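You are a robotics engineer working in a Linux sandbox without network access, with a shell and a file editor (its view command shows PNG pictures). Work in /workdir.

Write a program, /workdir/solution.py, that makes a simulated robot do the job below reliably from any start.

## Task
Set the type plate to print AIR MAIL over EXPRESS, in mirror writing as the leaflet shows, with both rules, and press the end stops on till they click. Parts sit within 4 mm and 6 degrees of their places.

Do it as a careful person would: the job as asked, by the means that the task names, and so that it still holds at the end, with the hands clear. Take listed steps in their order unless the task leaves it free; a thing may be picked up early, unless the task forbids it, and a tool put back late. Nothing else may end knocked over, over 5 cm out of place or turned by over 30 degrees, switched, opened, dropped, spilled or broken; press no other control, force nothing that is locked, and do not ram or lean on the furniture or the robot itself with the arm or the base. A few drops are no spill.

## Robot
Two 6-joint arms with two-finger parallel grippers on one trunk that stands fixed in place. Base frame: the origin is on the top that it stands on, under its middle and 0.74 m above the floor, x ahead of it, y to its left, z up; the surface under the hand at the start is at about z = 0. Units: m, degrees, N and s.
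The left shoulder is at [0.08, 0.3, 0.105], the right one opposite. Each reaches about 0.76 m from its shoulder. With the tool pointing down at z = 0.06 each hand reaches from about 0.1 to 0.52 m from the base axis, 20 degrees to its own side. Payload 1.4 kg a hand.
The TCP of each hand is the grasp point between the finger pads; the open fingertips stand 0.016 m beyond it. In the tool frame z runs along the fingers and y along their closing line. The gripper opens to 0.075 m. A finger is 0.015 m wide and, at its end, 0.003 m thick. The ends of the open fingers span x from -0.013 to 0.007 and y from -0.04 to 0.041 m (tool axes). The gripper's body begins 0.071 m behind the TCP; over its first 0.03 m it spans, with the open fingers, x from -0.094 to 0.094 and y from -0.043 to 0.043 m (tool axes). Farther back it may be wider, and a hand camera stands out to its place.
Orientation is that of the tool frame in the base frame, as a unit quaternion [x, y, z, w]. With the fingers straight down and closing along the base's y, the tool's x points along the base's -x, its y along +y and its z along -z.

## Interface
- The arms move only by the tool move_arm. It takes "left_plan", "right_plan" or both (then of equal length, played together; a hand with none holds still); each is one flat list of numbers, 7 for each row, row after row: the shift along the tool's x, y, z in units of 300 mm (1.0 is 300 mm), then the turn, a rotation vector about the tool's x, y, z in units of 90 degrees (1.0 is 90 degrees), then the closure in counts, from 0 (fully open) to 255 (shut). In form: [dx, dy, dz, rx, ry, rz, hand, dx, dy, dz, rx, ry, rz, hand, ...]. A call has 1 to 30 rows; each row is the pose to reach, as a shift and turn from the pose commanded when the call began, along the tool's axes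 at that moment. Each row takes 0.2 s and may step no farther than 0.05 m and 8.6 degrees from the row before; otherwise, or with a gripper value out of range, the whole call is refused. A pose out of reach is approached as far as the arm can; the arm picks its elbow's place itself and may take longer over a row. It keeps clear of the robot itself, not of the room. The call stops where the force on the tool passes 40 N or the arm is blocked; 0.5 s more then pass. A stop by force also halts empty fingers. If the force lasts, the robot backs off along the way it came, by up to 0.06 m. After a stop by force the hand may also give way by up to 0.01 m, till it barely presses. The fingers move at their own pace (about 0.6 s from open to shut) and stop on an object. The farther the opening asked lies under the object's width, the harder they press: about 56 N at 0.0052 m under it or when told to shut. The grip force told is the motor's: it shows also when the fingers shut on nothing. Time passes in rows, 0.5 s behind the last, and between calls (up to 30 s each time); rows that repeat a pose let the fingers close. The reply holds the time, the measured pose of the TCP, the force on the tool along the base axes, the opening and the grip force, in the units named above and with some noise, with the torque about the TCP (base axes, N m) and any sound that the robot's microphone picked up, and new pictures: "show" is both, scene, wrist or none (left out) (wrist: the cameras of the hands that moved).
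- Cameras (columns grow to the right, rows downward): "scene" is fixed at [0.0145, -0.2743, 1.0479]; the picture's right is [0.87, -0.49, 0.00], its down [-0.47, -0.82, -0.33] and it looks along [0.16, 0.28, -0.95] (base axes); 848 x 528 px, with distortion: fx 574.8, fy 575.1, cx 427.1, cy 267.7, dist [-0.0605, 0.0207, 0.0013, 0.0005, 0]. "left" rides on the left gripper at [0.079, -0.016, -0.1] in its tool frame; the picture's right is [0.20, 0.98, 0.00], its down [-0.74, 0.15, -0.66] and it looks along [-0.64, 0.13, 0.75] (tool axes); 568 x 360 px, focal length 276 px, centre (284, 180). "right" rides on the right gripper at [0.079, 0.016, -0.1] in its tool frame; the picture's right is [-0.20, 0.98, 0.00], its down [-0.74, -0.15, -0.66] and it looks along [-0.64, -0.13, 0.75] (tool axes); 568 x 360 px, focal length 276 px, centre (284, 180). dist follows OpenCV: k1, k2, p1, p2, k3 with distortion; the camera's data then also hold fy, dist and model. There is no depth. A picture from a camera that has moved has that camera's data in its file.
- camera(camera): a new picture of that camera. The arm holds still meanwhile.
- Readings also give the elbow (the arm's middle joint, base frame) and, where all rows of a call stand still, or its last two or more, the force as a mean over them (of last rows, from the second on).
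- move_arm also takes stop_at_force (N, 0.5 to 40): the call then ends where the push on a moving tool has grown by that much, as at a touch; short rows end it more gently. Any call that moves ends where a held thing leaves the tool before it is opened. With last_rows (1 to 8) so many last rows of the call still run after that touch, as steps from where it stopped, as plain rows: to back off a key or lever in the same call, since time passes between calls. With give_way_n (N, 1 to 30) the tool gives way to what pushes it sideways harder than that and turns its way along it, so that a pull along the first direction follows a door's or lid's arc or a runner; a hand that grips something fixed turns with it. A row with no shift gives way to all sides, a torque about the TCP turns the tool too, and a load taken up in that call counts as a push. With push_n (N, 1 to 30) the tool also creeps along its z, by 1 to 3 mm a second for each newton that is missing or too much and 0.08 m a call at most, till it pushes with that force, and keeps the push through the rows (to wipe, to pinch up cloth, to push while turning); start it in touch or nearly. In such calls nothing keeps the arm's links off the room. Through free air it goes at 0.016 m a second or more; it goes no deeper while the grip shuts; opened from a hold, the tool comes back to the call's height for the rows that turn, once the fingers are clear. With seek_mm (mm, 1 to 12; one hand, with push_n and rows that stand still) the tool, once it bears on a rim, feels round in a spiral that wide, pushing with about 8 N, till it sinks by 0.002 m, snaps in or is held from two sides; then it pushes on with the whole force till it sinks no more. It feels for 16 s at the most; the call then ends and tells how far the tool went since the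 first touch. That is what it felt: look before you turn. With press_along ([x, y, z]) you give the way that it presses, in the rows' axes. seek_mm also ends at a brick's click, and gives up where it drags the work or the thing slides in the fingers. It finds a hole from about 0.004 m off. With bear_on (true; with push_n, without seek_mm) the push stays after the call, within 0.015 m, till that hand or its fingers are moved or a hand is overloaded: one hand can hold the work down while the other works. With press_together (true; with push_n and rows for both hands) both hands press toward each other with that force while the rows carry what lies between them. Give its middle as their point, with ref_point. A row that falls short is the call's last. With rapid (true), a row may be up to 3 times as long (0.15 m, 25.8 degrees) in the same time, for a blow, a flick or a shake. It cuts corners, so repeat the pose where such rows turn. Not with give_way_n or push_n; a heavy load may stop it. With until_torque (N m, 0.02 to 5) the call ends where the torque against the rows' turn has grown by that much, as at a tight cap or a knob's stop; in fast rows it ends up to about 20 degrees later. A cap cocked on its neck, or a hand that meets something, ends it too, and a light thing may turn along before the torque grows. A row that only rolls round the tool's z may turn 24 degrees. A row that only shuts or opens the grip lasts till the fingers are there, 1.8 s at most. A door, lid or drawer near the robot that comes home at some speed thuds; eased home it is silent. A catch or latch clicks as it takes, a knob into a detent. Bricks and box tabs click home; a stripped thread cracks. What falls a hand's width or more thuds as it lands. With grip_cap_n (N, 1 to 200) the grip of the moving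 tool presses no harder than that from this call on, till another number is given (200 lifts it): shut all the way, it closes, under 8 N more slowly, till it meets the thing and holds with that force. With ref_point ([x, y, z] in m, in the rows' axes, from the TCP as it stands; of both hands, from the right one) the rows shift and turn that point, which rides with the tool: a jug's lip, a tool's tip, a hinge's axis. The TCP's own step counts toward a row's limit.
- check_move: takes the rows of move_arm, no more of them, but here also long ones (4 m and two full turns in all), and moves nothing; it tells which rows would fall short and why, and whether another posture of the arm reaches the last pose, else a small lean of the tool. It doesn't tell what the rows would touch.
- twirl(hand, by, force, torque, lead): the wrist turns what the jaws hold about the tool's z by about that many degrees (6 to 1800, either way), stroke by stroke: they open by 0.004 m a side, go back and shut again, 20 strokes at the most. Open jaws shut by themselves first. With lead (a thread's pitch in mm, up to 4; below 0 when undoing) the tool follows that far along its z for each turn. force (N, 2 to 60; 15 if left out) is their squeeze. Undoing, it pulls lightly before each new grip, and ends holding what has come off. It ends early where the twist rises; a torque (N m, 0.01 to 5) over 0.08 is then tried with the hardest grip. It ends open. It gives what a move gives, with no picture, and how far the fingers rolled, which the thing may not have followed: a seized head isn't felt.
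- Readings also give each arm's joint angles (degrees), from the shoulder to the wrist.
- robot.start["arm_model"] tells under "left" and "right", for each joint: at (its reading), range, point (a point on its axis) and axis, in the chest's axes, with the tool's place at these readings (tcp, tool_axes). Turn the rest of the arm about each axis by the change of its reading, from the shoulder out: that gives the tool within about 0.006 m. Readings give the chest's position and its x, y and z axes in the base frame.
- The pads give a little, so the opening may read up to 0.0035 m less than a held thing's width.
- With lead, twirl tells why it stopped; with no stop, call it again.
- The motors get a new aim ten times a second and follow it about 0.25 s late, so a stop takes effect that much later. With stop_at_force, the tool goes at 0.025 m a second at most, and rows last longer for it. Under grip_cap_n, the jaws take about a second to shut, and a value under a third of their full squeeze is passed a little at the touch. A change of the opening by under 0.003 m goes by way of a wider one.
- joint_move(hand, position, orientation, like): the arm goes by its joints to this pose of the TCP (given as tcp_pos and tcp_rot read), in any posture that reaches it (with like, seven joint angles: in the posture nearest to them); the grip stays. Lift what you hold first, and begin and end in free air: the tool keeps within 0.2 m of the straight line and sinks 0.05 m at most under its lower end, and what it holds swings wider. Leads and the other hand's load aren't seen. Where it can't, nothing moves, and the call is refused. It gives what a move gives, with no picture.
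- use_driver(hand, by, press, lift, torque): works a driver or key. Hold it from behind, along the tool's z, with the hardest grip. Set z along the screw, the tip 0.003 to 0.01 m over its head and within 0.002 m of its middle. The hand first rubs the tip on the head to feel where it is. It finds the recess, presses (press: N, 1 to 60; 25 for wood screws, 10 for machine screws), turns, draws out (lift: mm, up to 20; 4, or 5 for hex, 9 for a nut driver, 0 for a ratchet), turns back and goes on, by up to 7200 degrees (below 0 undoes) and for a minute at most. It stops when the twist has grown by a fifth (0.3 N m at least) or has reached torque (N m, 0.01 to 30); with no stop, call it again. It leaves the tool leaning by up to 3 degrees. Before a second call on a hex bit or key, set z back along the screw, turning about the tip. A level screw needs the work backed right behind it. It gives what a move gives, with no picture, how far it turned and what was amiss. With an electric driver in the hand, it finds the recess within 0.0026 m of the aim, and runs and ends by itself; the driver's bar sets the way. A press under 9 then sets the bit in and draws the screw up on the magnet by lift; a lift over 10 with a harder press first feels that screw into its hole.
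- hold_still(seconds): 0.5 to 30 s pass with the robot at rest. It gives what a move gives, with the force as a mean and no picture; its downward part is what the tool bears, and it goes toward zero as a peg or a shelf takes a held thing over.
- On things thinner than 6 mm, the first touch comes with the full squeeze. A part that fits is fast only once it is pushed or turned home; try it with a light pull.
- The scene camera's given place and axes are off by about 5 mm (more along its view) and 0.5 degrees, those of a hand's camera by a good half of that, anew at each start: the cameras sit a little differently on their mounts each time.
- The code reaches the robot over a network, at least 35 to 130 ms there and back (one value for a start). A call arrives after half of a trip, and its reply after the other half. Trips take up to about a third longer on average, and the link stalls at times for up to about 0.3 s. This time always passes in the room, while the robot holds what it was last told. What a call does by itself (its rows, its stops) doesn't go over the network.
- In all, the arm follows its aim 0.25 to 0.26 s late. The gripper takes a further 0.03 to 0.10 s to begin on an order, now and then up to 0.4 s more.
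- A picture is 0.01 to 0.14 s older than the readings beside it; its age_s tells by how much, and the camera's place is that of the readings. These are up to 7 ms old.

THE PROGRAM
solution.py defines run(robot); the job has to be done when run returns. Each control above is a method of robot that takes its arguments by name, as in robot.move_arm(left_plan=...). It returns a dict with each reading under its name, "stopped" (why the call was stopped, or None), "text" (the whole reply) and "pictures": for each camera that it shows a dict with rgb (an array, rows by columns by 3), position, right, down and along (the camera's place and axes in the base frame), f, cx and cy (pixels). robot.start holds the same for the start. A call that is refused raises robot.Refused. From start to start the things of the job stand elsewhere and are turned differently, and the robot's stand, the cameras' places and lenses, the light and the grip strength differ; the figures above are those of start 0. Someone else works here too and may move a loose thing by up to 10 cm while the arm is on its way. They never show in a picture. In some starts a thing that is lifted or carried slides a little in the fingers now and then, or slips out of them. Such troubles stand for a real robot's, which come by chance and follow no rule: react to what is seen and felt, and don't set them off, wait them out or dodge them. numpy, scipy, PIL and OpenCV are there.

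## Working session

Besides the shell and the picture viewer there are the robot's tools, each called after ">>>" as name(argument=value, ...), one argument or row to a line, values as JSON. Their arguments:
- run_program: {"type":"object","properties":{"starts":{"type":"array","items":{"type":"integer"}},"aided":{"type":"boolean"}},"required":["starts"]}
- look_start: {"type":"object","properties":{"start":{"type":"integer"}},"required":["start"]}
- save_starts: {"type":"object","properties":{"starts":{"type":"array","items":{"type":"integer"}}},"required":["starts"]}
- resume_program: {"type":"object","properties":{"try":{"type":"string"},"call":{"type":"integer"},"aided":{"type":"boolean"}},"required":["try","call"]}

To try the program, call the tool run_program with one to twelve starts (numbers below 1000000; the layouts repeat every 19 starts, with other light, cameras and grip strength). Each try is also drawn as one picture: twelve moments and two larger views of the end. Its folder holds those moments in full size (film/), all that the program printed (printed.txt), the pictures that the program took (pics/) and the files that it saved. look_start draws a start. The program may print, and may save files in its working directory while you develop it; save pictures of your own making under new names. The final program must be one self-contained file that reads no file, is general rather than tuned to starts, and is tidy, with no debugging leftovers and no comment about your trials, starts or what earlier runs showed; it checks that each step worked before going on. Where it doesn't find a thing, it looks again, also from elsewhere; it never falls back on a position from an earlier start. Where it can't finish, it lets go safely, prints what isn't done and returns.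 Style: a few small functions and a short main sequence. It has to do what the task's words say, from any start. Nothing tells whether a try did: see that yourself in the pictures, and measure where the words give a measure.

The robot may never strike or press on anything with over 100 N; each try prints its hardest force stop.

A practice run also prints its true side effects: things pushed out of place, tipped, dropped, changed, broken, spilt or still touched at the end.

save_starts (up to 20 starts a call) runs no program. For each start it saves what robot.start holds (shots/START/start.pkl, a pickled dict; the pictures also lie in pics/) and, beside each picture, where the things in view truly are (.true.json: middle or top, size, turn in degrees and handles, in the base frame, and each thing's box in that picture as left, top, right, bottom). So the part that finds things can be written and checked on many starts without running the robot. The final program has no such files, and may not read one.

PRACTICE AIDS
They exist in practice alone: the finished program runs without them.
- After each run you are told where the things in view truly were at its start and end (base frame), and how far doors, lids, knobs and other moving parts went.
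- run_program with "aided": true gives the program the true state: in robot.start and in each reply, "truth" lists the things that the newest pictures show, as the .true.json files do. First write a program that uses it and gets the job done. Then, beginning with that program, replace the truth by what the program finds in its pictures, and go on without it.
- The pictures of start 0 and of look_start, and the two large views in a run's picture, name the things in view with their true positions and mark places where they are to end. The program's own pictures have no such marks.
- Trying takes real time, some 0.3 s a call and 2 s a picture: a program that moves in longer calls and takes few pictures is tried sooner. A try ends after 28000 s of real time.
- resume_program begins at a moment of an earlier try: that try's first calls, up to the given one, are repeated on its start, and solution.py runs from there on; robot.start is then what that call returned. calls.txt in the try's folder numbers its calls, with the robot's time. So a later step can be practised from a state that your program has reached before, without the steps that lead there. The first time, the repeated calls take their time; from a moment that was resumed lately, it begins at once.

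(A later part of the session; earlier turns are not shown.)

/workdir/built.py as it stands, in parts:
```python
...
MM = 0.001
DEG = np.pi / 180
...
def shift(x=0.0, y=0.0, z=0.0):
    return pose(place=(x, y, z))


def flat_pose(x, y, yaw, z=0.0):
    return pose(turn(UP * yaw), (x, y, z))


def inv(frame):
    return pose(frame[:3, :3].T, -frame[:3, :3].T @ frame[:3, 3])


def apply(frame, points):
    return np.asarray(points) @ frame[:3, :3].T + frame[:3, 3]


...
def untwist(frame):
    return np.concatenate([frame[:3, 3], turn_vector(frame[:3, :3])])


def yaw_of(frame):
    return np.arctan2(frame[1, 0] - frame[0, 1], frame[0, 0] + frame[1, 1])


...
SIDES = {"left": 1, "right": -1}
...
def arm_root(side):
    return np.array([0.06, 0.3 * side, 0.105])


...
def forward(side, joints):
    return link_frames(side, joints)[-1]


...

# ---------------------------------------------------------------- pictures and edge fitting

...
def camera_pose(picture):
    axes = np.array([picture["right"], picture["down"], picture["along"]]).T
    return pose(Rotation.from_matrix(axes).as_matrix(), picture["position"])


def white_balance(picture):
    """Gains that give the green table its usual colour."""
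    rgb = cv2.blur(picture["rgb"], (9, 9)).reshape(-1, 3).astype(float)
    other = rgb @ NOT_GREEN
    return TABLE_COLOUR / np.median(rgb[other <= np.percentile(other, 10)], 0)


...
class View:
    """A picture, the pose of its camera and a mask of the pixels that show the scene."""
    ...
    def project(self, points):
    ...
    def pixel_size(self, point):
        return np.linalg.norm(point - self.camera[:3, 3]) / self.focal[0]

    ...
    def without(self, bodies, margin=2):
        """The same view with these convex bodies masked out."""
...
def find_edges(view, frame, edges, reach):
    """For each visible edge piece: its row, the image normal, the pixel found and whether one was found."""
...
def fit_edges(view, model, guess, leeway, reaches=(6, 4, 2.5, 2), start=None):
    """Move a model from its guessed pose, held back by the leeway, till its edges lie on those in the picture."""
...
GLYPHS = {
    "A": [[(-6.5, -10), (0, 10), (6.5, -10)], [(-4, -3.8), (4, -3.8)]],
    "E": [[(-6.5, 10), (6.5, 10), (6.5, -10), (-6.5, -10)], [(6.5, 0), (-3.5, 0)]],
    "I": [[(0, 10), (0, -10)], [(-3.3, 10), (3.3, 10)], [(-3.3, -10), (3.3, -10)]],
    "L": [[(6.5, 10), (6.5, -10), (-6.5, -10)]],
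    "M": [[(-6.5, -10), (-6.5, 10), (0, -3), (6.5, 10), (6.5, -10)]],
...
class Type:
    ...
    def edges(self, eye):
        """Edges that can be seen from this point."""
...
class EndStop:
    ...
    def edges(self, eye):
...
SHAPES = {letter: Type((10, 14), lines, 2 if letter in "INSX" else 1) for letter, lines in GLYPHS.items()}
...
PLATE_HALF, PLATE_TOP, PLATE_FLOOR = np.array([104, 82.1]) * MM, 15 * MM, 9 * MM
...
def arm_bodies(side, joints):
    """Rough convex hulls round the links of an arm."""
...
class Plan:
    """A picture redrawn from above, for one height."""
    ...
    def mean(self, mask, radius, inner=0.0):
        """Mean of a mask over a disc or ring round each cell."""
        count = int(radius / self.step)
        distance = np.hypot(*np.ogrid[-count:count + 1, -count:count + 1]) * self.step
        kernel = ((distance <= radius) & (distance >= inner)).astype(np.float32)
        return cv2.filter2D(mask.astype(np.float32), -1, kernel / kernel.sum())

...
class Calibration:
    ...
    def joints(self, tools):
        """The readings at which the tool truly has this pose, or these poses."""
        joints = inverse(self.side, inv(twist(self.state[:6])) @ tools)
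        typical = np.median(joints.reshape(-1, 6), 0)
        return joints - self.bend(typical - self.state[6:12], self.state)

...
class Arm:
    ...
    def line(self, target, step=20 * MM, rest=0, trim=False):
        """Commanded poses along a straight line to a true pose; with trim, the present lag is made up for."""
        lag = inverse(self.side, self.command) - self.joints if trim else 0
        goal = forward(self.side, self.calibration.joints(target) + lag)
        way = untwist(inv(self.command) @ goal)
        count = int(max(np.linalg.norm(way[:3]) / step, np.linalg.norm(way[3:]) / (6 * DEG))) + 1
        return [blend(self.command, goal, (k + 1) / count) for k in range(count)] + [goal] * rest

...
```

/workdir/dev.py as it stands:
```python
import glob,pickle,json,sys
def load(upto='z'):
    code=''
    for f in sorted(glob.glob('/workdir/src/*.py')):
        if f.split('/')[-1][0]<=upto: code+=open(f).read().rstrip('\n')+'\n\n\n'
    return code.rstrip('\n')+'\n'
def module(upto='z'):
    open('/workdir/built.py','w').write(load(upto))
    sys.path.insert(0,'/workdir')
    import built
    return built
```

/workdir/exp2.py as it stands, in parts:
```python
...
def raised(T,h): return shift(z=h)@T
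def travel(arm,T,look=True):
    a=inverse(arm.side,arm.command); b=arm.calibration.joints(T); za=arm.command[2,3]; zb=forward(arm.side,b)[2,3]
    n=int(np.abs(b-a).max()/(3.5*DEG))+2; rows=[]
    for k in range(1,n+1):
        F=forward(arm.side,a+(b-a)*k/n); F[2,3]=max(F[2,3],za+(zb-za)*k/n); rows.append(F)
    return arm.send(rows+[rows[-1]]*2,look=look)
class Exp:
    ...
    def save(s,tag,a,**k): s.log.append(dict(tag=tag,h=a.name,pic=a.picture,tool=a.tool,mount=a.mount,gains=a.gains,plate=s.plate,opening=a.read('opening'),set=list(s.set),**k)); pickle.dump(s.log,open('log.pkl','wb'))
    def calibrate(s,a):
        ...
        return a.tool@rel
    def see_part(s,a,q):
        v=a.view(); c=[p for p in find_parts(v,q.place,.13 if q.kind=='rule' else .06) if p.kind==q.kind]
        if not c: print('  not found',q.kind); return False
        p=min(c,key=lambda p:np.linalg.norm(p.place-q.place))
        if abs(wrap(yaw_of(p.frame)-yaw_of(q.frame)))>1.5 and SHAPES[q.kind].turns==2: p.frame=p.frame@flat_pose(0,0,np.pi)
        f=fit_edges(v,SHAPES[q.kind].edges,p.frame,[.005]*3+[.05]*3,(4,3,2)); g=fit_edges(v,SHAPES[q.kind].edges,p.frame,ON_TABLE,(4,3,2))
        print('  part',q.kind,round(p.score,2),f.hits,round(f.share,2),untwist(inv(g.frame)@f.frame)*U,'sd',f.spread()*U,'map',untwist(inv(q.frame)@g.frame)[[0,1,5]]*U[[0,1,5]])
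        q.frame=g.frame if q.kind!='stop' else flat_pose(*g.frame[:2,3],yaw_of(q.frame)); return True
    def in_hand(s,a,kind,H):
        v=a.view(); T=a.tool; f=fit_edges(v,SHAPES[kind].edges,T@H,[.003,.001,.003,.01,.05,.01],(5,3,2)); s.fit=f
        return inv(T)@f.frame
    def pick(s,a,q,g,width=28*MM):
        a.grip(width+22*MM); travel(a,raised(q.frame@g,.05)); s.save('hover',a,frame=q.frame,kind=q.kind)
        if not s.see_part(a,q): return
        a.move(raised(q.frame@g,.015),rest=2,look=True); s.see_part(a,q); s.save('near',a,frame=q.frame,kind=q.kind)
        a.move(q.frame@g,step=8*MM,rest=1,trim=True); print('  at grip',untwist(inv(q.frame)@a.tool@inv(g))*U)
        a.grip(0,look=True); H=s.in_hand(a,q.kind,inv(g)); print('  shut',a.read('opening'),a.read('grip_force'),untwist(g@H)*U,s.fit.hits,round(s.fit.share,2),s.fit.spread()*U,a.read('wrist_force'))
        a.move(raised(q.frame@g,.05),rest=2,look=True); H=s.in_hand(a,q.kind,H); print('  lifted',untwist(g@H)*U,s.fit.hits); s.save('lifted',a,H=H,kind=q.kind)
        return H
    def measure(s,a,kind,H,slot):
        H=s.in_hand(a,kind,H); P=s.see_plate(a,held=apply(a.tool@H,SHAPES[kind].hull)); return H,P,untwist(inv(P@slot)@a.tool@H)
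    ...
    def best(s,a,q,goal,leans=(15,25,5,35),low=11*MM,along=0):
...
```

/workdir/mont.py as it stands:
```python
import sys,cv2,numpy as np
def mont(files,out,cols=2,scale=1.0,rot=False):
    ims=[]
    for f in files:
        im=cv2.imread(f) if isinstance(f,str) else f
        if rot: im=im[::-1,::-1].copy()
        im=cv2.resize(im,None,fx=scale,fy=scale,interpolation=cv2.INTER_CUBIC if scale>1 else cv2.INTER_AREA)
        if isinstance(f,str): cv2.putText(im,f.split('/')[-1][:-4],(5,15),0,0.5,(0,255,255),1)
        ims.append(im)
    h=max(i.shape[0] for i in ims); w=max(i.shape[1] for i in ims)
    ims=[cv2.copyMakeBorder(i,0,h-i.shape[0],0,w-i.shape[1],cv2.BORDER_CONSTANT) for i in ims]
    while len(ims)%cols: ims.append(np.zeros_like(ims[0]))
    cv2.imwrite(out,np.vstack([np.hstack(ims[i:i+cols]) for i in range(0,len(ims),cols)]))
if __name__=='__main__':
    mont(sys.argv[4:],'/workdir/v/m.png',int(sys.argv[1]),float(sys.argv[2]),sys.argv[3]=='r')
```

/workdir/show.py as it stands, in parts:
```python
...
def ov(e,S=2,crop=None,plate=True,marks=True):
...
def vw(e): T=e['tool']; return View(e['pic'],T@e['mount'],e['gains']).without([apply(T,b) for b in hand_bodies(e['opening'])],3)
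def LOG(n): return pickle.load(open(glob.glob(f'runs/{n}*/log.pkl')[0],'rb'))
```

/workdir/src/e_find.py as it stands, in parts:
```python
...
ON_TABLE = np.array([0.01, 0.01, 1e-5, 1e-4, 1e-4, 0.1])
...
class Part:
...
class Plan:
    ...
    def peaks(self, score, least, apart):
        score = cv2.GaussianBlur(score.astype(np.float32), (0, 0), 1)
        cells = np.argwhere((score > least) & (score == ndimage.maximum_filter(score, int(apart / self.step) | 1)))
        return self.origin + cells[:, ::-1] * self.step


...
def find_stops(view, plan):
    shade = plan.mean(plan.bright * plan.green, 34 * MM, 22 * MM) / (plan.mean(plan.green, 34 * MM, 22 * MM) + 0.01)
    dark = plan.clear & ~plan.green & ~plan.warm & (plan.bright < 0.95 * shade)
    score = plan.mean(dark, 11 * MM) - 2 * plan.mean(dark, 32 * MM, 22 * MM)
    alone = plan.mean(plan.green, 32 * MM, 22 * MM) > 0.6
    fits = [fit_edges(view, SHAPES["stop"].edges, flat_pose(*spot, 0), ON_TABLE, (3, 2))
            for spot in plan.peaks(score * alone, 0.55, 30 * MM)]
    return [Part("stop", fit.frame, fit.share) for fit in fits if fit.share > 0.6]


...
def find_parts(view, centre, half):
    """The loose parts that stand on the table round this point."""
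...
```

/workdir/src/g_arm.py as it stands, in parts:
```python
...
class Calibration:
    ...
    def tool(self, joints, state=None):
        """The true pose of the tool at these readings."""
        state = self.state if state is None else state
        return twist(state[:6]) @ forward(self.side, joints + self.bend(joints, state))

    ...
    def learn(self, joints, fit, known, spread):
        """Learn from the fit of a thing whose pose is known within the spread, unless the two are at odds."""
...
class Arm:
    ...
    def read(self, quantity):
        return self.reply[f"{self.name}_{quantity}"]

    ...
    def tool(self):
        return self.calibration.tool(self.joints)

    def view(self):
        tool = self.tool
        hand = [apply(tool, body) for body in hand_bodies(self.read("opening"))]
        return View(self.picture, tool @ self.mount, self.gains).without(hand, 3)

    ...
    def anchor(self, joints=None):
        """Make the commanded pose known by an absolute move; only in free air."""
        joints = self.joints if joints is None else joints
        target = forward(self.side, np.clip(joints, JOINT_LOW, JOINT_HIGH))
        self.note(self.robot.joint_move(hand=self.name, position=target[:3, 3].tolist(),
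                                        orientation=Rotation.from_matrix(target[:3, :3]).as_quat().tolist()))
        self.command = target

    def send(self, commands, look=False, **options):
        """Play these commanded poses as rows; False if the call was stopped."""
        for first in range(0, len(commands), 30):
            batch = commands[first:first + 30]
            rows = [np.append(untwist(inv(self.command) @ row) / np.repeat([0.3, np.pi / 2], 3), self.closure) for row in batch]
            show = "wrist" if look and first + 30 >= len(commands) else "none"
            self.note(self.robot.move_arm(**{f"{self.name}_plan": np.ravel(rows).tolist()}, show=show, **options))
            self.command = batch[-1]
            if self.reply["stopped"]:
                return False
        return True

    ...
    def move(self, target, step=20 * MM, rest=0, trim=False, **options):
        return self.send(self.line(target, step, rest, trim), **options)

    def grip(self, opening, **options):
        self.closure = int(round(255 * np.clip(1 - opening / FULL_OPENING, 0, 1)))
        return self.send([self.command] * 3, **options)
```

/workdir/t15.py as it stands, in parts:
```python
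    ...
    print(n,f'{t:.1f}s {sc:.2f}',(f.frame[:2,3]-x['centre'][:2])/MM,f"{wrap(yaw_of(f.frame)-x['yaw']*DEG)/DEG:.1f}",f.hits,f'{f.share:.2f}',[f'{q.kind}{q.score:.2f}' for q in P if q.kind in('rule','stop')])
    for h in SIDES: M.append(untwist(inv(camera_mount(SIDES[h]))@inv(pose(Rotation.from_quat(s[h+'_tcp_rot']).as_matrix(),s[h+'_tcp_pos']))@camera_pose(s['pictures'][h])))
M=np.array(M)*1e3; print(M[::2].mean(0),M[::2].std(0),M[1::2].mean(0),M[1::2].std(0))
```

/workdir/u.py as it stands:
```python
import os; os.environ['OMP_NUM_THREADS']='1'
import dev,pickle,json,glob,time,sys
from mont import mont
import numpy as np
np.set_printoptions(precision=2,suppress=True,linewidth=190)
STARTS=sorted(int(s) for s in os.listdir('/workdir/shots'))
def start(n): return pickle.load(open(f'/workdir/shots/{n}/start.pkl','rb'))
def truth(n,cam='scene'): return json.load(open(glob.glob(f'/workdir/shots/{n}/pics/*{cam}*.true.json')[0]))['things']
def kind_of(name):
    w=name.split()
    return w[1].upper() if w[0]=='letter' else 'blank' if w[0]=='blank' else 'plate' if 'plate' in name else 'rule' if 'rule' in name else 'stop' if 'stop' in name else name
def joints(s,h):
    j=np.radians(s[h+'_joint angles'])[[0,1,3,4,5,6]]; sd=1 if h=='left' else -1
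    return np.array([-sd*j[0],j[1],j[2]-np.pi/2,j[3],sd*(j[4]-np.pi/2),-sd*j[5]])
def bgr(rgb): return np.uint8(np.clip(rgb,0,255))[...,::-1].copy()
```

```bash
cd /workdir && python3 - <<'E'
s=open('src/e_find.py').read()
s=s.replace('''    fits = [fit_edges(view, SHAPES["stop"].edges, flat_pose(*spot, 0), ON_TABLE, (3, 2))
            for spot in plan.peaks(score * alone, 0.55, 30 * MM)]
    return [Part("stop", fit.frame, fit.share) for fit in fits if fit.share > 0.6]''','''    stops = [Part("stop", flat_pose(*spot, 0)) for spot in plan.peaks(score * alone, 0.55, 30 * MM)]
    for stop in stops:
        stop.score = fit_edges(view, SHAPES["stop"].edges, stop.frame, ON_TABLE + [0, 0, 0.01, 0, 0, 0], (4, 3, 2)).share
    return [stop for stop in stops if stop.score > 0.6]''')
open('src/e_find.py','w').write(s)
s=open('src/g_arm.py').read()
s=s.replace('''            if self.reply["stopped"]:
''','''            if self.reply["stopped"]:
                print("stopped:", self.reply["stopped"])
''')
open('src/g_arm.py','w').write(s)
s=open('exp2.py').read()
s=s.replace('''v=a.view(); c=[p for p in find_parts(v,q.place,.13 if q.kind=='rule' else .06) if p.kind==q.kind]''','''v=a.view(); c=[p for p in find_parts(v,q.place,.13 if q.kind=='rule' else .06) if p.kind==q.kind] if fresh else [q]
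        if q.kind=='rule' and not c: c=[q]''').replace("def see_part(s,a,q):","def see_part(s,a,q,fresh=True):").replace("s.see_part(a,q); s.save('near'","s.see_part(a,q,False); s.save('near'")
s=s.replace('''f=fit_edges(v,SHAPES[q.kind].edges,p.frame,[.005]*3+[.05]*3,(4,3,2)); g=''','''f=fit_edges(v,SHAPES[q.kind].edges,p.frame,[.005]*3+[.05]*3,(8,4,3,2)); rel=inv(a.tool)@f.frame
        a.calibration.learn(a.joints,f,flat_pose(*f.frame[:2,3],yaw_of(f.frame)),[.01,.01,1*MM,1*DEG,1*DEG,.1]); v=a.view(); F=a.tool@rel; p.frame=flat_pose(*F[:2,3],yaw_of(F)); g=''')
s=s.replace("[.003,.001,.003,.01,.05,.01],(5,3,2)","[.002,.001,.002,.005,.01,.005],(5,3,2)").replace("a.grip(width+22*MM)","a.grip(width+16*MM)")
s+='''
    def up(s,a):
        a.send([raised(a.command,z) for z in (.005,.01,.015,.02,.03,.03)]); a.anchor()
    def aim(s,a,kind,H,T,n=3):
        a.move(raised(s.plate@T@inv(H),6*MM),rest=2,look=True); H,P,e=s.measure(a,kind,H,T)
        for k in range(n):
            a.move(P@T@inv(H),rest=2,look=True,trim=k>0); H,P,e=s.measure(a,kind,H,T)
            if abs(e[1])<.4*MM and abs(e[0])<1.5*MM: break
        s.plate=flat_pose(*P[:2,3],yaw_of(P)); return H,P
    def trial(s,a,kind,H,slot,off,how,above=9*MM):
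        H,P=s.aim(a,kind,H,slot@off@shift(z=above)); e0=untwist(inv(P@slot)@a.tool@H); t=a.reply['time_s']; down=(a.tool[:3,:3].T@-UP).tolist()
        if how=='plain': a.send([raised(a.command,-z*MM) for z in np.minimum(np.arange(1,11)*2+1,above/MM+8)],look=True)
        if how=='push': a.send([a.command]*12,look=True,push_n=6,press_along=down)
        if how=='give': a.send([raised(a.command,-z*MM) for z in np.minimum(np.arange(1,11)*2+1,above/MM+8)],look=True,give_way_n=1)
        if how[:4]=='seek': a.send([a.command]*3,look=True,push_n=int(how[4:]),seek_mm=3,press_along=down)
        H2,P2,e=s.measure(a,kind,H,slot); s.save(how,a,H=H2,kind=kind)
        print(kind,how,'from',(e0*U).round(1),'to',(e*U).round(1),'slip',(untwist(inv(H)@H2)*U).round(1)[[0,2,4]],'F',a.read('wrist_force'),f"{a.reply['time_s']-t:.1f}s",[l for l in a.reply['text'].split('\\n') if 'sound' in l or 'click' in l or 'heard' in l])
        return H2,e
'''
open('exp2.py','w').write(s)
E
cat > solution.py <<'E'
exec(open('/workdir/exp2.py').read())
def run(robot):
    s=Exp(robot); a=s.arms['left']; s.calibrate(a)
    for q in sorted(s.parts,key=lambda q:np.linalg.norm(q.place-[.35,.15,0])):
        if q.kind in('rule','stop'): continue
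        slot=shift(20*MM,26*MM,PLATE_FLOOR); b=s.best(a,q,slot,leans=(15,))
        if not b: continue
        g,slot=b; H=s.pick(a,q,g); travel(a,raised(s.plate@slot@inv(H),.045))
        for how in ('plain','push','give','seek8'):
            for dv,dy in ((0,0),(1,0),(-1.5,0),(2.2,0),(-3,0),(0,3)):
                H,e=s.trial(a,q.kind,H,slot,flat_pose(0,dv*MM,dy*DEG),how); s.up(a)
        break
E
```

```text
(no output)
```

>>> run_program(
  starts=[6],
)

```text
start 6: the program crashed; ended at 11 s after 6 calls; force stops 0; side effects: none; picture: runs/012_start6/film.png
truly, at the start (base frame, m): type plate middle [0.396, -0.24, 0.011], turned -45.0 degrees; letter a type block middle [0.478, -0.063, 0.012], turned 138.0 degrees; letter i type block middle [0.591, -0.373, 0.012], turned 164.0 degrees; letter r type block middle [0.19, -0.143, 0.012], turned -120.0 degrees; blank type block middle [0.587, -0.564, 0.01], turned -107.0 degrees; letter m type block middle [0.522, -0.198, 0.012], turned 116.0 degrees; letter a type block middle [0.339, -0.077, 0.012], turned -58.0 degrees; letter i type block middle [0.398, -0.069, 0.012], turned 157.0 degrees; letter l type block middle [0.141, -0.125, 0.012], turned -64.0 degrees; letter e type block middle [0.597, -0.206, 0.012], turned -38.0 degrees; letter x type block middle [0.281, 0.068, 0.012], turned -65.0 degrees; letter p type block middle [0.278, -0.46, 0.012], turned 23.0 degrees; letter r type block middle [0.339, -0.388, 0.012], turned 27.0 degrees; letter e type block middle [0.206, -0.252, 0.012], turned -8.0 degrees; letter s type block middle [0.484, -0.398, 0.012], turned 72.0 degrees; letter s type block middle [0.534, -0.491, 0.012], turned -105.0 degrees
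truly, at the end (base frame, m): type plate middle [0.396, -0.24, 0.011], turned -45.0 degrees; letter a type block middle [0.478, -0.063, 0.012], turned 138.0 degrees; letter i type block middle [0.591, -0.373, 0.012], turned 164.0 degrees; letter r type block middle [0.19, -0.143, 0.012], turned -120.0 degrees; blank type block middle [0.587, -0.564, 0.01], turned -107.0 degrees; letter m type block middle [0.522, -0.198, 0.012], turned 116.0 degrees; letter a type block middle [0.339, -0.077, 0.012], turned -58.0 degrees; letter i type block middle [0.398, -0.069, 0.012], turned 157.0 degrees; letter l type block middle [0.141, -0.125, 0.012], turned -64.0 degrees; letter e type block middle [0.597, -0.206, 0.012], turned -38.0 degrees; letter x type block middle [0.281, 0.068, 0.012], turned -65.0 degrees; letter p type block middle [0.278, -0.46, 0.012], turned 23.0 degrees; letter r type block middle [0.339, -0.388, 0.012], turned 27.0 degrees; letter e type block middle [0.206, -0.252, 0.012], turned -8.0 degrees; letter s type block middle [0.484, -0.398, 0.012], turned 72.0 degrees; letter s type block middle [0.534, -0.491, 0.012], turned -105.0 degrees
mount True [-2.48 -1.14  2.43 -0.07 -0.01  0.07]
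stopped: stopped in row 9 (left hand): the arm was blocked; the commanded pose is now the measured one
mount True [ 3.63 -0.8   1.95 -0.05  0.03 -0.05]
[('rule', [0.71, -0.27], -56), ('rule', [0.12, 0.06], -18), ('blank', [0.6, -0.56], 75), ('S', [0.54, -0.48], 75), ('P', [0.28, -0.45], 25), ('T', [0.56, -0.4], -45), ('S', [0.49, -0.39], 70), ('R', [0.35, -0.38], 25), ('I', [0.6, -0.37], 165), ('N', [0.57, -0.31], 130), ('E', [0.21, -0.24], -10), ('E', [0.61, -0.2], -35), ('M', [0.53, -0.19], 115), ('R', [0.2, -0.13], -120), ('L', [0.15, -0.12], -65), ('A', [0.35, -0.07], -55), ('I', [0.41, -0.06], 155), ('A', [0.49, -0.06], 140), ('X', [0.29, 0.08], 115), ('stop', [0.53, -0.6], 0), ('stop', [0.28, -0.0], 0)]
stopped: stopped in row 2 (left hand): the arm was blocked; the commanded pose is now the measured one
Traceback (most recent call last):
  File "solution.py", line 3, in run
    s=Exp(robot); a=s.arms['left']; s.calibrate(a)
                                    ~~~~~~~~~~~^^^
  File "<string>", line 35, in calibrate
  File "<string>", line 751, in view
  File "<string>", line 164, in __init__
TypeError: 'NoneType' object is not subscriptable
```

```bash
cd /workdir && ls runs/012_start6/film | head -20; python3 mont.py 2 0.9 n $(ls runs/012_start6/film/*.png | sed -n '1p;12p') shots/25/pics/*scene.png shots/35/pics/*scene.png
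```

```text
00_0s.png
01_0s.png
02_9s.png
03_9s.png
04_9s.png
05_9s.png
06_9s.png
07_9s.png
08_9s.png
09_9s.png
10_11s.png
11_11s.png
```

View /workdir/v/m.png

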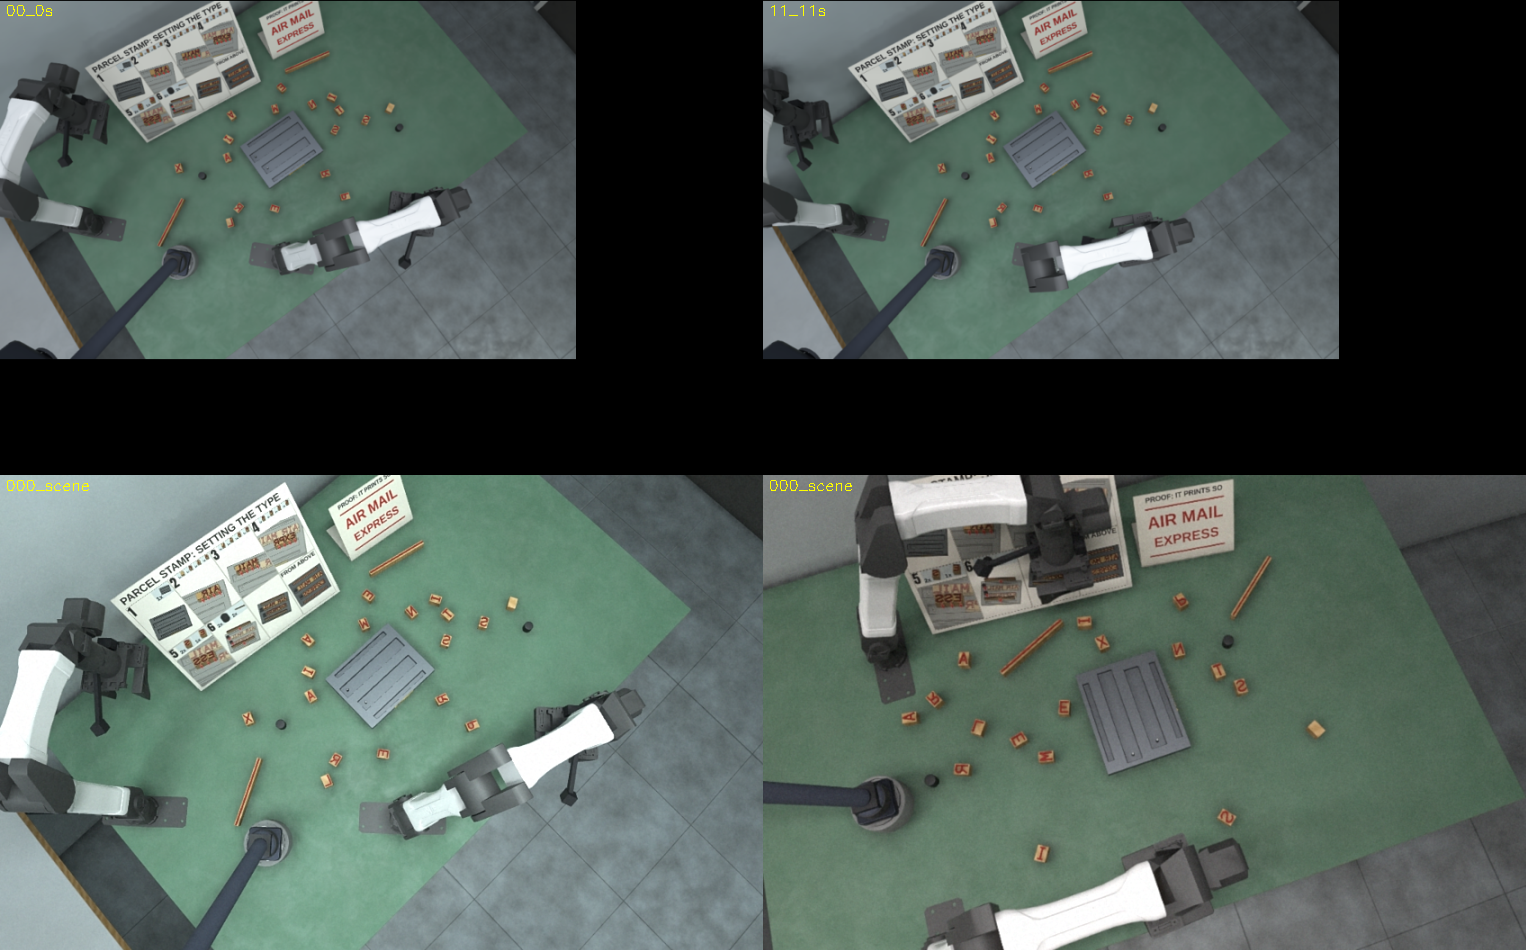

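```bash
cd /workdir && cat > t21.py <<'E'
from show import *
ims=[]
for n in range(19):
    s=start(n); p=s['pictures']['scene']
    print(n,[ (np.round(s[h+'_tcp_pos'],2).tolist(),round(joints(s,h)[0]/DEG)) for h in SIDES],end='; ')
    v=View(p,camera_pose(p),white_balance(p)).without(sum([arm_bodies(SIDES[h],joints(s,h)) for h in SIDES],[]))
    plan=Plan(v,(0.3,0),.8,5*MM,0.); im=bgr(plan.rgb); im[~plan.clear]//=2
    other=np.uint8(plan.clear&~plan.green&(plan.bright>90)); k=np.ones((7,7),np.uint8)
    ob=cv2.morphologyEx(cv2.morphologyEx(other,cv2.MORPH_CLOSE,k[:3,:3]),cv2.MORPH_OPEN,k)>0
    cs,_=cv2.findContours(np.uint8(ob),1,1); cv2.drawContours(im,cs,-1,(0,0,255),1)
    for h in SIDES:
        c=lambda q:tuple(np.int32((np.array(q[:2])-plan.origin)/plan.step).tolist())
        cv2.line(im,c(arm_root(SIDES[h])),c(s[h+'_tcp_pos']),(0,255,255),1); cv2.circle(im,c(arm_root(SIDES[h])),40,(255,255,0),1)
    im=im[:,50:290].transpose(1,0,2)[::-1,::-1].copy(); cv2.putText(im,str(n),(5,15),0,.5,(0,255,255),1); ims.append(im)
mont(ims,'v/m.png',5,1)
E
python3 t21.py
```

```text
0 [([0.4, 0.3, 0.11], 0), ([0.4, -0.3, 0.12], 0)]; 1 [([0.4, 0.3, 0.11], 0), ([0.39, -0.3, 0.12], 0)]; 2 [([0.4, 0.3, 0.11], 0), ([0.4, -0.3, 0.12], 0)]; 3 [([0.4, 0.3, 0.11], 0), ([0.4, -0.3, 0.12], 0)]; 4 [([0.4, 0.3, 0.11], 0), ([0.4, -0.3, 0.12], 0)]; 5 [([0.4, 0.3, 0.13], 0), ([0.4, -0.3, 0.13], 0)]; 6 [([0.31, 0.3, 0.14], 0), ([0.19, -0.63, 0.12], -62)]; 7 [([0.4, 0.3, 0.11], 0), ([0.4, -0.3, 0.12], 0)]; 8 [([0.4, 0.3, 0.11], 0), ([0.4, -0.3, 0.12], 0)]; 9 [([0.19, 0.63, 0.11], 62), ([0.4, -0.3, 0.12], 0)]; 10 [([0.4, 0.3, 0.11], 0), ([0.4, -0.3, 0.12], 0)]; 11 [([0.31, 0.3, 0.13], 0), ([0.4, -0.3, 0.12], 0)]; 12 [([0.4, 0.3, 0.11], 0), ([0.4, -0.3, 0.12], 0)]; 13 [([0.4, 0.3, 0.11], 0), ([0.4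, -0.3, 0.12], 0)]; 14 [([0.31, 0.3, 0.13], 0), ([0.4, -0.3, 0.12], 0)]; 15 [([0.4, 0.3, 0.1], 0), ([0.4, -0.3, 0.12], 0)]; 16 [([0.4, 0.3, 0.11], 0), ([0.4, -0.3, 0.12], 0)]; 17 [([0.4, 0.3, 0.1], 0), ([0.4, -0.3, 0.12], 0)]; 18 [([0.31, 0.3, 0.12], 0), ([0.4, -0.3, 0.12], 0)]; 
```

View /workdir/v/m.png

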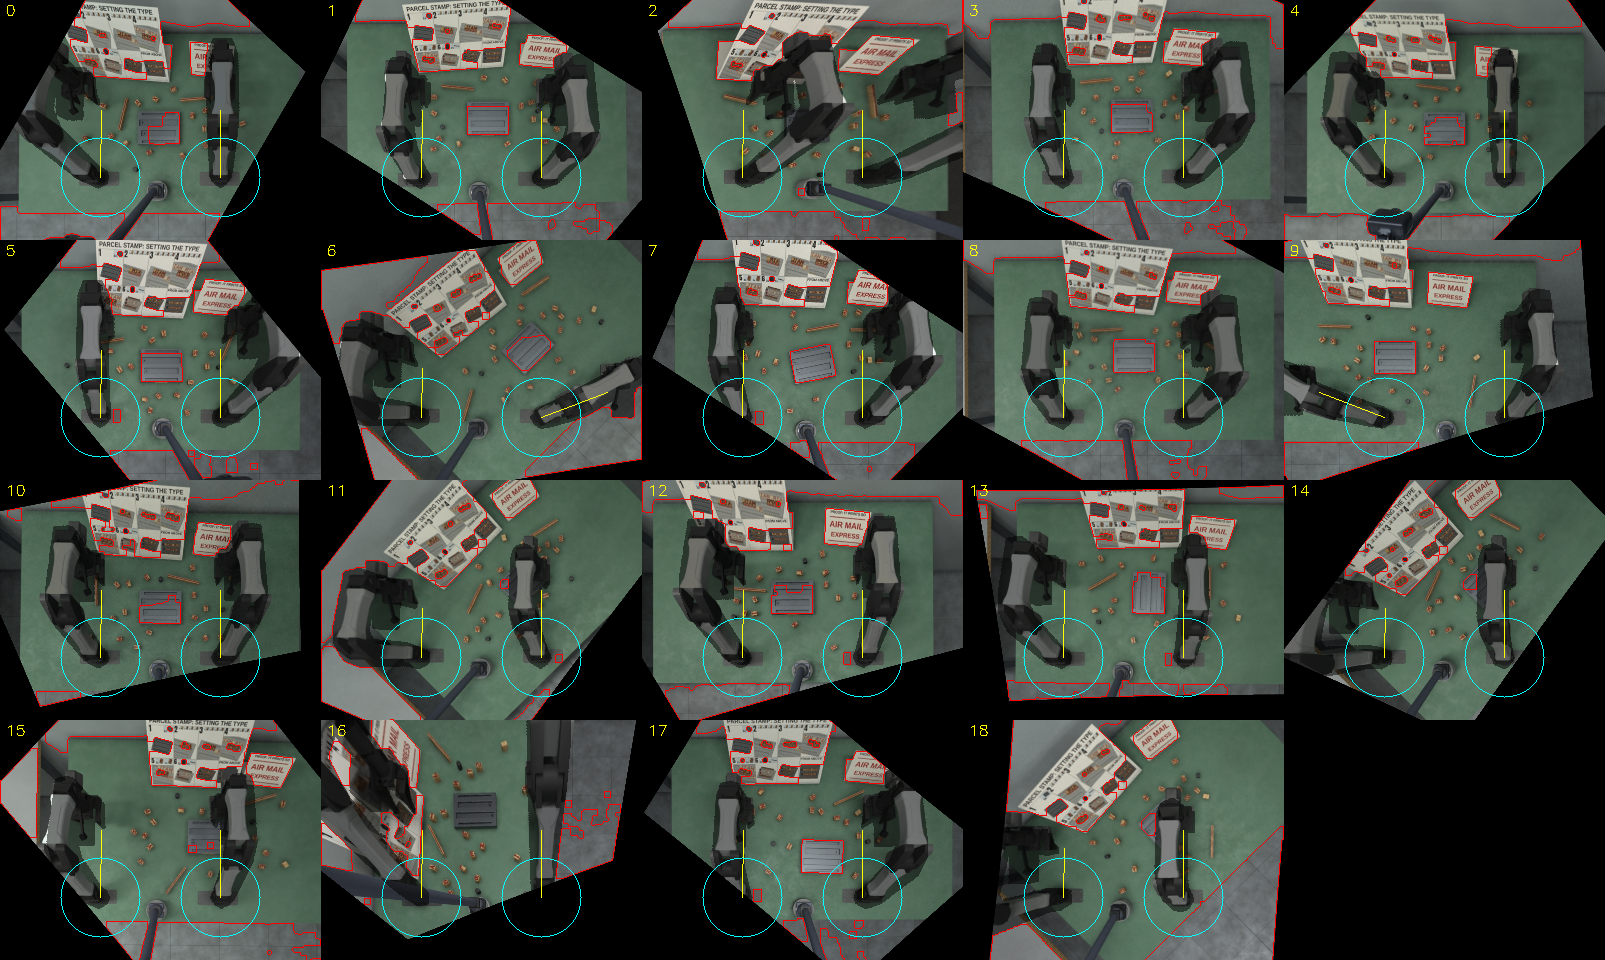

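```bash
cd /workdir
python3 - <<'E'
s=open('src/g_arm.py').read()
s=s.replace('''                print("stopped:", self.reply["stopped"])
''','''                print("stopped:", self.reply["stopped"])
                self.command = forward(self.side, self.joints)
''')
open('src/g_arm.py','w').write(s)
E
```

```text
(no output)
```

>>> run_program(
  starts=[0],
)

```text
start 0: the program ran to its end; ended at 332 s after 167 calls; force stops 0; side effects: ty is still touched; picture: runs/013_start0/film.png
truly, at the start (base frame, m): type plate middle [0.31, 0.0, 0.011], turned -90.0 degrees; letter a type block middle [0.433, 0.103, 0.012], turned -48.0 degrees; letter i type block middle [0.332, -0.412, 0.012], turned 22.0 degrees; letter r type block middle [0.269, 0.234, 0.012], turned -133.0 degrees; blank type block middle [0.427, -0.328, 0.01], turned 73.0 degrees; letter m type block middle [0.19, 0.047, 0.012], turned 34.0 degrees; letter a type block middle [0.419, 0.274, 0.012], turned -14.0 degrees; letter i type block middle [0.467, 0.351, 0.012], turned -58.0 degrees; letter l type block middle [0.232, 0.163, 0.012], turned -139.0 degrees; letter e type block middle [0.382, -0.359, 0.012], turned -10.0 degrees; letter x type block middle [0.453, 0.017, 0.012], turned 150.0 degrees; letter p type block middle [0.173, -0.117, 0.012], turned 129.0 degrees; letter r type block middle [0.255, 0.359, 0.012], turned -62.0 degrees; letter e type block middle [0.501, -0.072, 0.012], turned 25.0 degrees; letter s type block middle [0.225, -0.23, 0.012], turned 123.0 degrees; letter s type block middle [0.397, -0.23, 0.012], turned 25.0 degrees
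truly, at the end (base frame, m): type plate middle [0.31, 0.0, 0.011], turned -90.0 degrees; letter a type block middle [0.335, -0.021, 0.045], turned -87.0 degrees; letter i type block middle [0.332, -0.412, 0.012], turned 22.0 degrees; letter r type block middle [0.269, 0.234, 0.012], turned -133.0 degrees; blank type block middle [0.427, -0.328, 0.01], turned 73.0 degrees; letter m type block middle [0.19, 0.047, 0.012], turned 34.0 degrees; letter a type block middle [0.419, 0.274, 0.012], turned -14.0 degrees; letter i type block middle [0.467, 0.351, 0.012], turned -58.0 degrees; letter l type block middle [0.232, 0.163, 0.012], turned -139.0 degrees; letter e type block middle [0.382, -0.359, 0.012], turned -10.0 degrees; letter x type block middle [0.453, 0.017, 0.012], turned 150.0 degrees; letter p type block middle [0.173, -0.117, 0.012], turned 129.0 degrees; letter e type block middle [0.501, -0.072, 0.012], turned 25.0 degrees; letter s type block middle [0.225, -0.23, 0.012], turned 123.0 degrees; letter s type block middle [0.397, -0.23, 0.012], turned 25.0 degrees; type rule middle [0.379, 0.176, 0.012], turned -13.0 degrees
  0.2 -0.1] F [-0.2, -0.8, 5.5] 3.1s []
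A push from [ 0.7 -1.2 10.   0.3 -0.  -0.1] to [ 2.5 -0.  -1.2  0.7 -0.6 -0.1] slip [ 0.5 -0.3 -0.1] F [0.9, -0.8, 5.5] 3.1s []
A push from [-0.9  2.6  7.9 -0.3 -0.   0. ] to [-0.9  3.6  6.8  0.1 -0.5  0.1] slip [ 0.1 -0.   0. ] F [-0.8, 0.6, 4.2] 3.0s []
A push from [-0.8 -3.3  8.1  0.   0.4 -0.1] to [ 2.6 -0.2 -1.1  0.9 -0.5 -0.1] slip [ 0.6 -0.3 -0. ] F [0.5, -0.9, 5.4] 3.0s []
A push from [-0.8  1.1 10.  -0.1  0.3  3.3] to [ 0.4  2.2  6.5  0.5 -0.3  3.3] slip [ 0.1 -0.1  0.1] F [-0.3, 0.6, 5.4] 3.0s []
A give from [-0.5  0.3 10.7  0.   0.   0.4] to [ 1.1  0.1 -1.5  0.1 -0.4  0.3] slip [ 0.6 -0.4 -0.1] F [-1.6, 1.1, 0.9] 2.6s []
A give from [ 0.9  0.8 12.1 -0.  -0.1 -0. ] to [ 1.1  0.4 -1.5  0.1 -0.3 -0.1] slip [ 0.6 -0.4 -0. ] F [-0.1, 0.1, 1.8] 2.7s []
A give from [ 0.5 -1.8  6.5  0.  -0.   0.1] to [ 2.2 -0.2 -1.5  0.7 -0.7  0.1] slip [ 0.8 -0.5 -0. ] F [1.7, -0.8, 3.3] 2.6s []
A give from [-0.4  2.2  9.1  0.1  0.1 -0.2] to [ 0.9  3.2  6.6  0.5 -0.5 -0.2] slip [ 0. -0.  0.] F [-0.6, 0.7, 3.1] 2.7s []
A give from [-0.5 -2.7  9.6 -0.2  0.2  0. ] to [ 2.7 -0.3 -1.4  0.5 -0.6 -0. ] slip [ 0.7 -0.5 -0. ] F [0.3, -0.5, 1.8] 2.6s []
A give from [ 0.3 -0.1 10.4  0.1  0.   2.8] to [ 1.1 -0.1  4.8  0.3 -0.3  2.8] slip [ 0.2 -0.1  0.1] F [-0.5, 1.2, 3.4] 2.7s []
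A seek8 from [ 0.5 -0.4  8.8 -0.1 -0.1 -0.2] to [ 3.5  0.3 -1.2  0.4 -4.9 -1.3] slip [ 1.2 -0.9  0. ] F [-1.3, -0.2, 8.2] 18.1s []
A seek8 from [ 0.4  0.8 10.  -0.1  0.  -0.1] to [ 3.7  0.3 -1.3  0.3 -4.9 -0.7] slip [ 1.1 -0.8  0.1] F [-2.9, 0.3, 7.9] 18.1s []
stopped: stopped in row 3 (left hand): it sank and bears again, or is held from two sides; the commanded pose is now the measured one
A seek8 from [-0.6 -2.9  7.3 -0.2  0.5 -0. ] to [ 1.2 -0.5 -1.1 -0.2 -0.3  0.2] slip [ 0.3 -0.1 -0.1] F [-0.1, -0.1, -0.3] 6.3s []
A seek8 from [ 0.2  2.   8.4  0.1  0.  -0.3] to [ 2.2  4.   5.9  4.4 -4.3 -0.7] slip [ 0.2 -0.1  0.1] F [-2.5, 1.3, 8.0] 17.4s []
stopped: stopped in row 3 (left hand): it sank and bears again, or is held from two sides; the commanded pose is now the measured one
A seek8 from [-0.2 -3.1  8.5  0.1  0.1 -0.2] to [ 0.7  0.1 -1.   1.2 -1.5  0.8] slip [ 0.4 -0.2  0. ] F [-0.3, 0.0, 0.0] 11.9s []
stopped: stopped in row 3 (left hand): it sank and bears again, or is held from two sides; the commanded pose is now the measured one
A seek8 from [ 0.2 -0.1 12.8  0.2 -0.4  2.7] to [ 2.9 -0.3 -1.2 -0.2 -1.3  1.8] slip [ 0.5 -0.3 -0.1] F [0.1, -1.0, 1.6] 6.3s []
```

```bash
cd /workdir && sed -n 4,22p runs/013_start0/printed.txt | cut -c1-200
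```

```text
first 1.5662632 120 0.9917355371900827 [ 6.49  2.18 -0.88 -0.32 -0.34 -1.18] True
  plate 120 0.99 [ 0.01 -0.02  0.03 -0.01  0.02  0.01] True sd [0.12 0.13 0.27 0.17 0.19 0.11]
  plate 143 0.99 [ 0.57 -0.25  0.33 -0.09  0.19  0.17] True sd [0.1  0.09 0.1  0.08 0.14 0.08]
  plate 88 1.0 [ 0.73 -0.68  0.6  -0.24 -0.08  0.03] True sd [0.45 0.08 0.14 0.19 0.2  0.11]
  part A 0.97 51 0.84 [ 0.55 -0.5  -1.72 -0.99 -0.51 -1.4 ] sd [0.51 0.13 0.8  0.63 0.7  0.65] map [-3.41  1.66  2.66]
  part A 0.98 57 0.95 [ 0.89 -0.13 -1.96 -0.24 -0.49 -0.73] sd [0.49 0.12 0.57 0.58 0.64 0.64] map [-1.07 -0.13  0.75]
  at grip [-0.25  1.1  -0.71 -0.04 -0.07  0.11]
  shut 0.0268 55.7 [ 1.43  0.07 -0.68  0.04 -0.16 -0.04] 27 0.93 [0.66 0.34 0.69 1.56 0.88 2.12] [-0.2, 0.0, 1.4]
  lifted [ 1.92  0.08 -1.21  0.09 -0.17 -0.07] 24
A plain from [ 0.1  0.1 11.8  0.3 -0.1 -0.1] to [ 0.8  0.3 -1.1  0.3 -0.2 -0.1] slip [ 0.5 -0.3 -0.1] F [0.8, -1.0, 4.5] 2.7s []
A plain from [ 0.9  0.6 11.4  0.1  0.1 -0.1] to [ 1.3 -0.2 -1.2  0.1 -0.1 -0.2] slip [ 0.4 -0.2 -0.1] F [-0.8, -0.5, 2.6] 2.6s []
A plain from [-0.1 -2.5  7.4 -0.1  0.1 -0.1] to [ 2.6 -0.4 -1.   0.5 -0.7 -0.1] slip [ 0.5 -0.3 -0.1] F [0.8, -0.8, 3.9] 2.7s []
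A plain from [-1.4  2.3  7.3 -0.2  0.3 -0. ] to [-0.5  3.1  6.8  0.2 -0.1  0. ] slip [-0.1  0.1  0. ] F [0.0, -0.5, 8.2] 2.6s []
A plain from [-0.4 -4.2  7.6 -0.1  0.3 -0.1] to [ 0.4 -3.6  7.2  0.5 -0.5 -0.1] slip [-0.  0.  0.] F [0.4, -0.9, 7.3] 2.6s []
A plain from [-1.3  0.3  8.2  0.1  0.4  3.1] to [ 1.   2.4  6.6  0.9 -0.6  3.2] slip [-0.  0. -0.] F [0.1, 0.4, 7.1] 2.7s []
A push from [-0.2 -1.5  6.5 -0.4  0.2 -0.2] to [ 2.3  0.1 -1.4  0.  -0.3 -0.2] slip [ 0.5 -0.2 -0.1] F [0.6, 0.0, 5.5] 3.0s []
A push from [-0.3  0.6  8.4 -0.1  0.   0. ] to [ 1.   0.2 -1.1  0.1 -0.7 -0.1] slip [ 0.   0.2 -0.1] F [-0.2, -0.8, 5.5] 3.1s []
A push from [ 0.7 -1.2 10.   0.3 -0.  -0.1] to [ 2.5 -0.  -1.2  0.7 -0.6 -0.1] slip [ 0.5 -0.3 -0.1] F [0.9, -0.8, 5.5] 3.1s []
A push from [-0.9  2.6  7.9 -0.3 -0.   0. ] to [-0.9  3.6  6.8  0.1 -0.5  0.1] slip [ 0.1 -0.   0. ] F [-0.8, 0.6, 4.2] 3.0s []
```

```bash
cd /workdir && cat > t22.py <<'E'
from show import *
import collections
def cls(r):
    if r[9]==1 and r[10]<-1: return 'ink top' if r[2]>.021 else 'ink base'
    if abs(r[9]-1/3)<.01: return 'bevel side' if r[8]<0 else 'bevel top'
    if abs(r[5])>0: return 'vertical'
    return 'foot' if r[2]<.001 else 'far shoulder'
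R=collections.defaultdict(list); Z=[]
for n in ('008','013'):
  for e in LOG(n):
    v=vw(e); T=e['tool']
    if e['tag'] in ('plain','push','give','seek8'):
        F=T@e['H']; P=fit_edges(v.without([apply(F,SHAPES['A'].hull)]),plate_edges,e['plate'],[.004]*3+[.02]*3).frame; d=inv(P)@F
        if d[2,3]>.0095: continue
        G=P@flat_pose(*d[:2,3],yaw_of(d),PLATE_FLOOR); fs=[(e['kind'],G,'seated')]
    elif e['tag'] in ('hover','near'): fs=[(p.kind,p.frame,'table') for p in find_parts(v,T[:3,3],.1) if p.score>.94 and p.kind in GLYPHS]
    else: continue
    for k,G,w in fs:
        f=fit_edges(v,SHAPES[k].edges,G,[.005,.005,.0001 if w=='seated' else .004,.002,.002,.05],(4,3,2,2)); 
        ed,nn,t,ff=find_edges(v,f.frame,SHAPES[k].edges(apply(inv(f.frame),v.camera[:3,3])),2.5); r=((t-v.project(apply(f.frame,ed[:,:3])))*nn).sum(1)*v.pixel_size(f.frame[:3,3])/MM
        for row,x,ok in zip(ed,r,ff): R[w,cls(row)].append(x if ok else np.nan)
        Z.append((w,untwist(inv(G)@fit_edges(v,SHAPES[k].edges,G,[.005,.005,.005,.005,.005,.05],(4,3,2,2)).frame)[2]/MM))
for k in sorted(R): x=np.array(R[k]); print(k,len(x),f'found {np.isfinite(x).mean():.2f} median {np.nanmedian(x):.2f} sd {np.nanstd(x):.2f}')
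for w in ('seated','table'): z=[b for a,b in Z if a==w]; print(w,np.mean(z),np.std(z))
E
python3 t22.py
```

```text
('seated', 'bevel side') 32 found 0.88 median 0.53 sd 0.08
('seated', 'bevel top') 32 found 1.00 median -0.19 sd 0.45
('seated', 'far shoulder') 30 found 1.00 median -0.35 sd 0.19
('seated', 'foot') 150 found 0.98 median -0.26 sd 0.34
('seated', 'ink base') 96 found 1.00 median -0.07 sd 0.26
('seated', 'ink top') 80 found 0.99 median -0.39 sd 0.22
('seated', 'vertical') 56 found 0.84 median 0.13 sd 0.22
('table', 'bevel side') 64 found 0.98 median 0.27 sd 0.27
('table', 'bevel top') 64 found 0.52 median 0.77 sd 0.65
('table', 'far shoulder') 78 found 1.00 median 0.01 sd 0.26
('table', 'foot') 127 found 1.00 median -0.04 sd 0.15
('table', 'ink base') 75 found 1.00 median -0.65 sd 0.36
('table', 'ink top') 82 found 1.00 median -0.26 sd 0.23
('table', 'vertical') 154 found 1.00 median 0.04 sd 0.13
seated -1.654266305952964 0.41796692608762914
table -1.6310213449699014 0.8472669343176561
```

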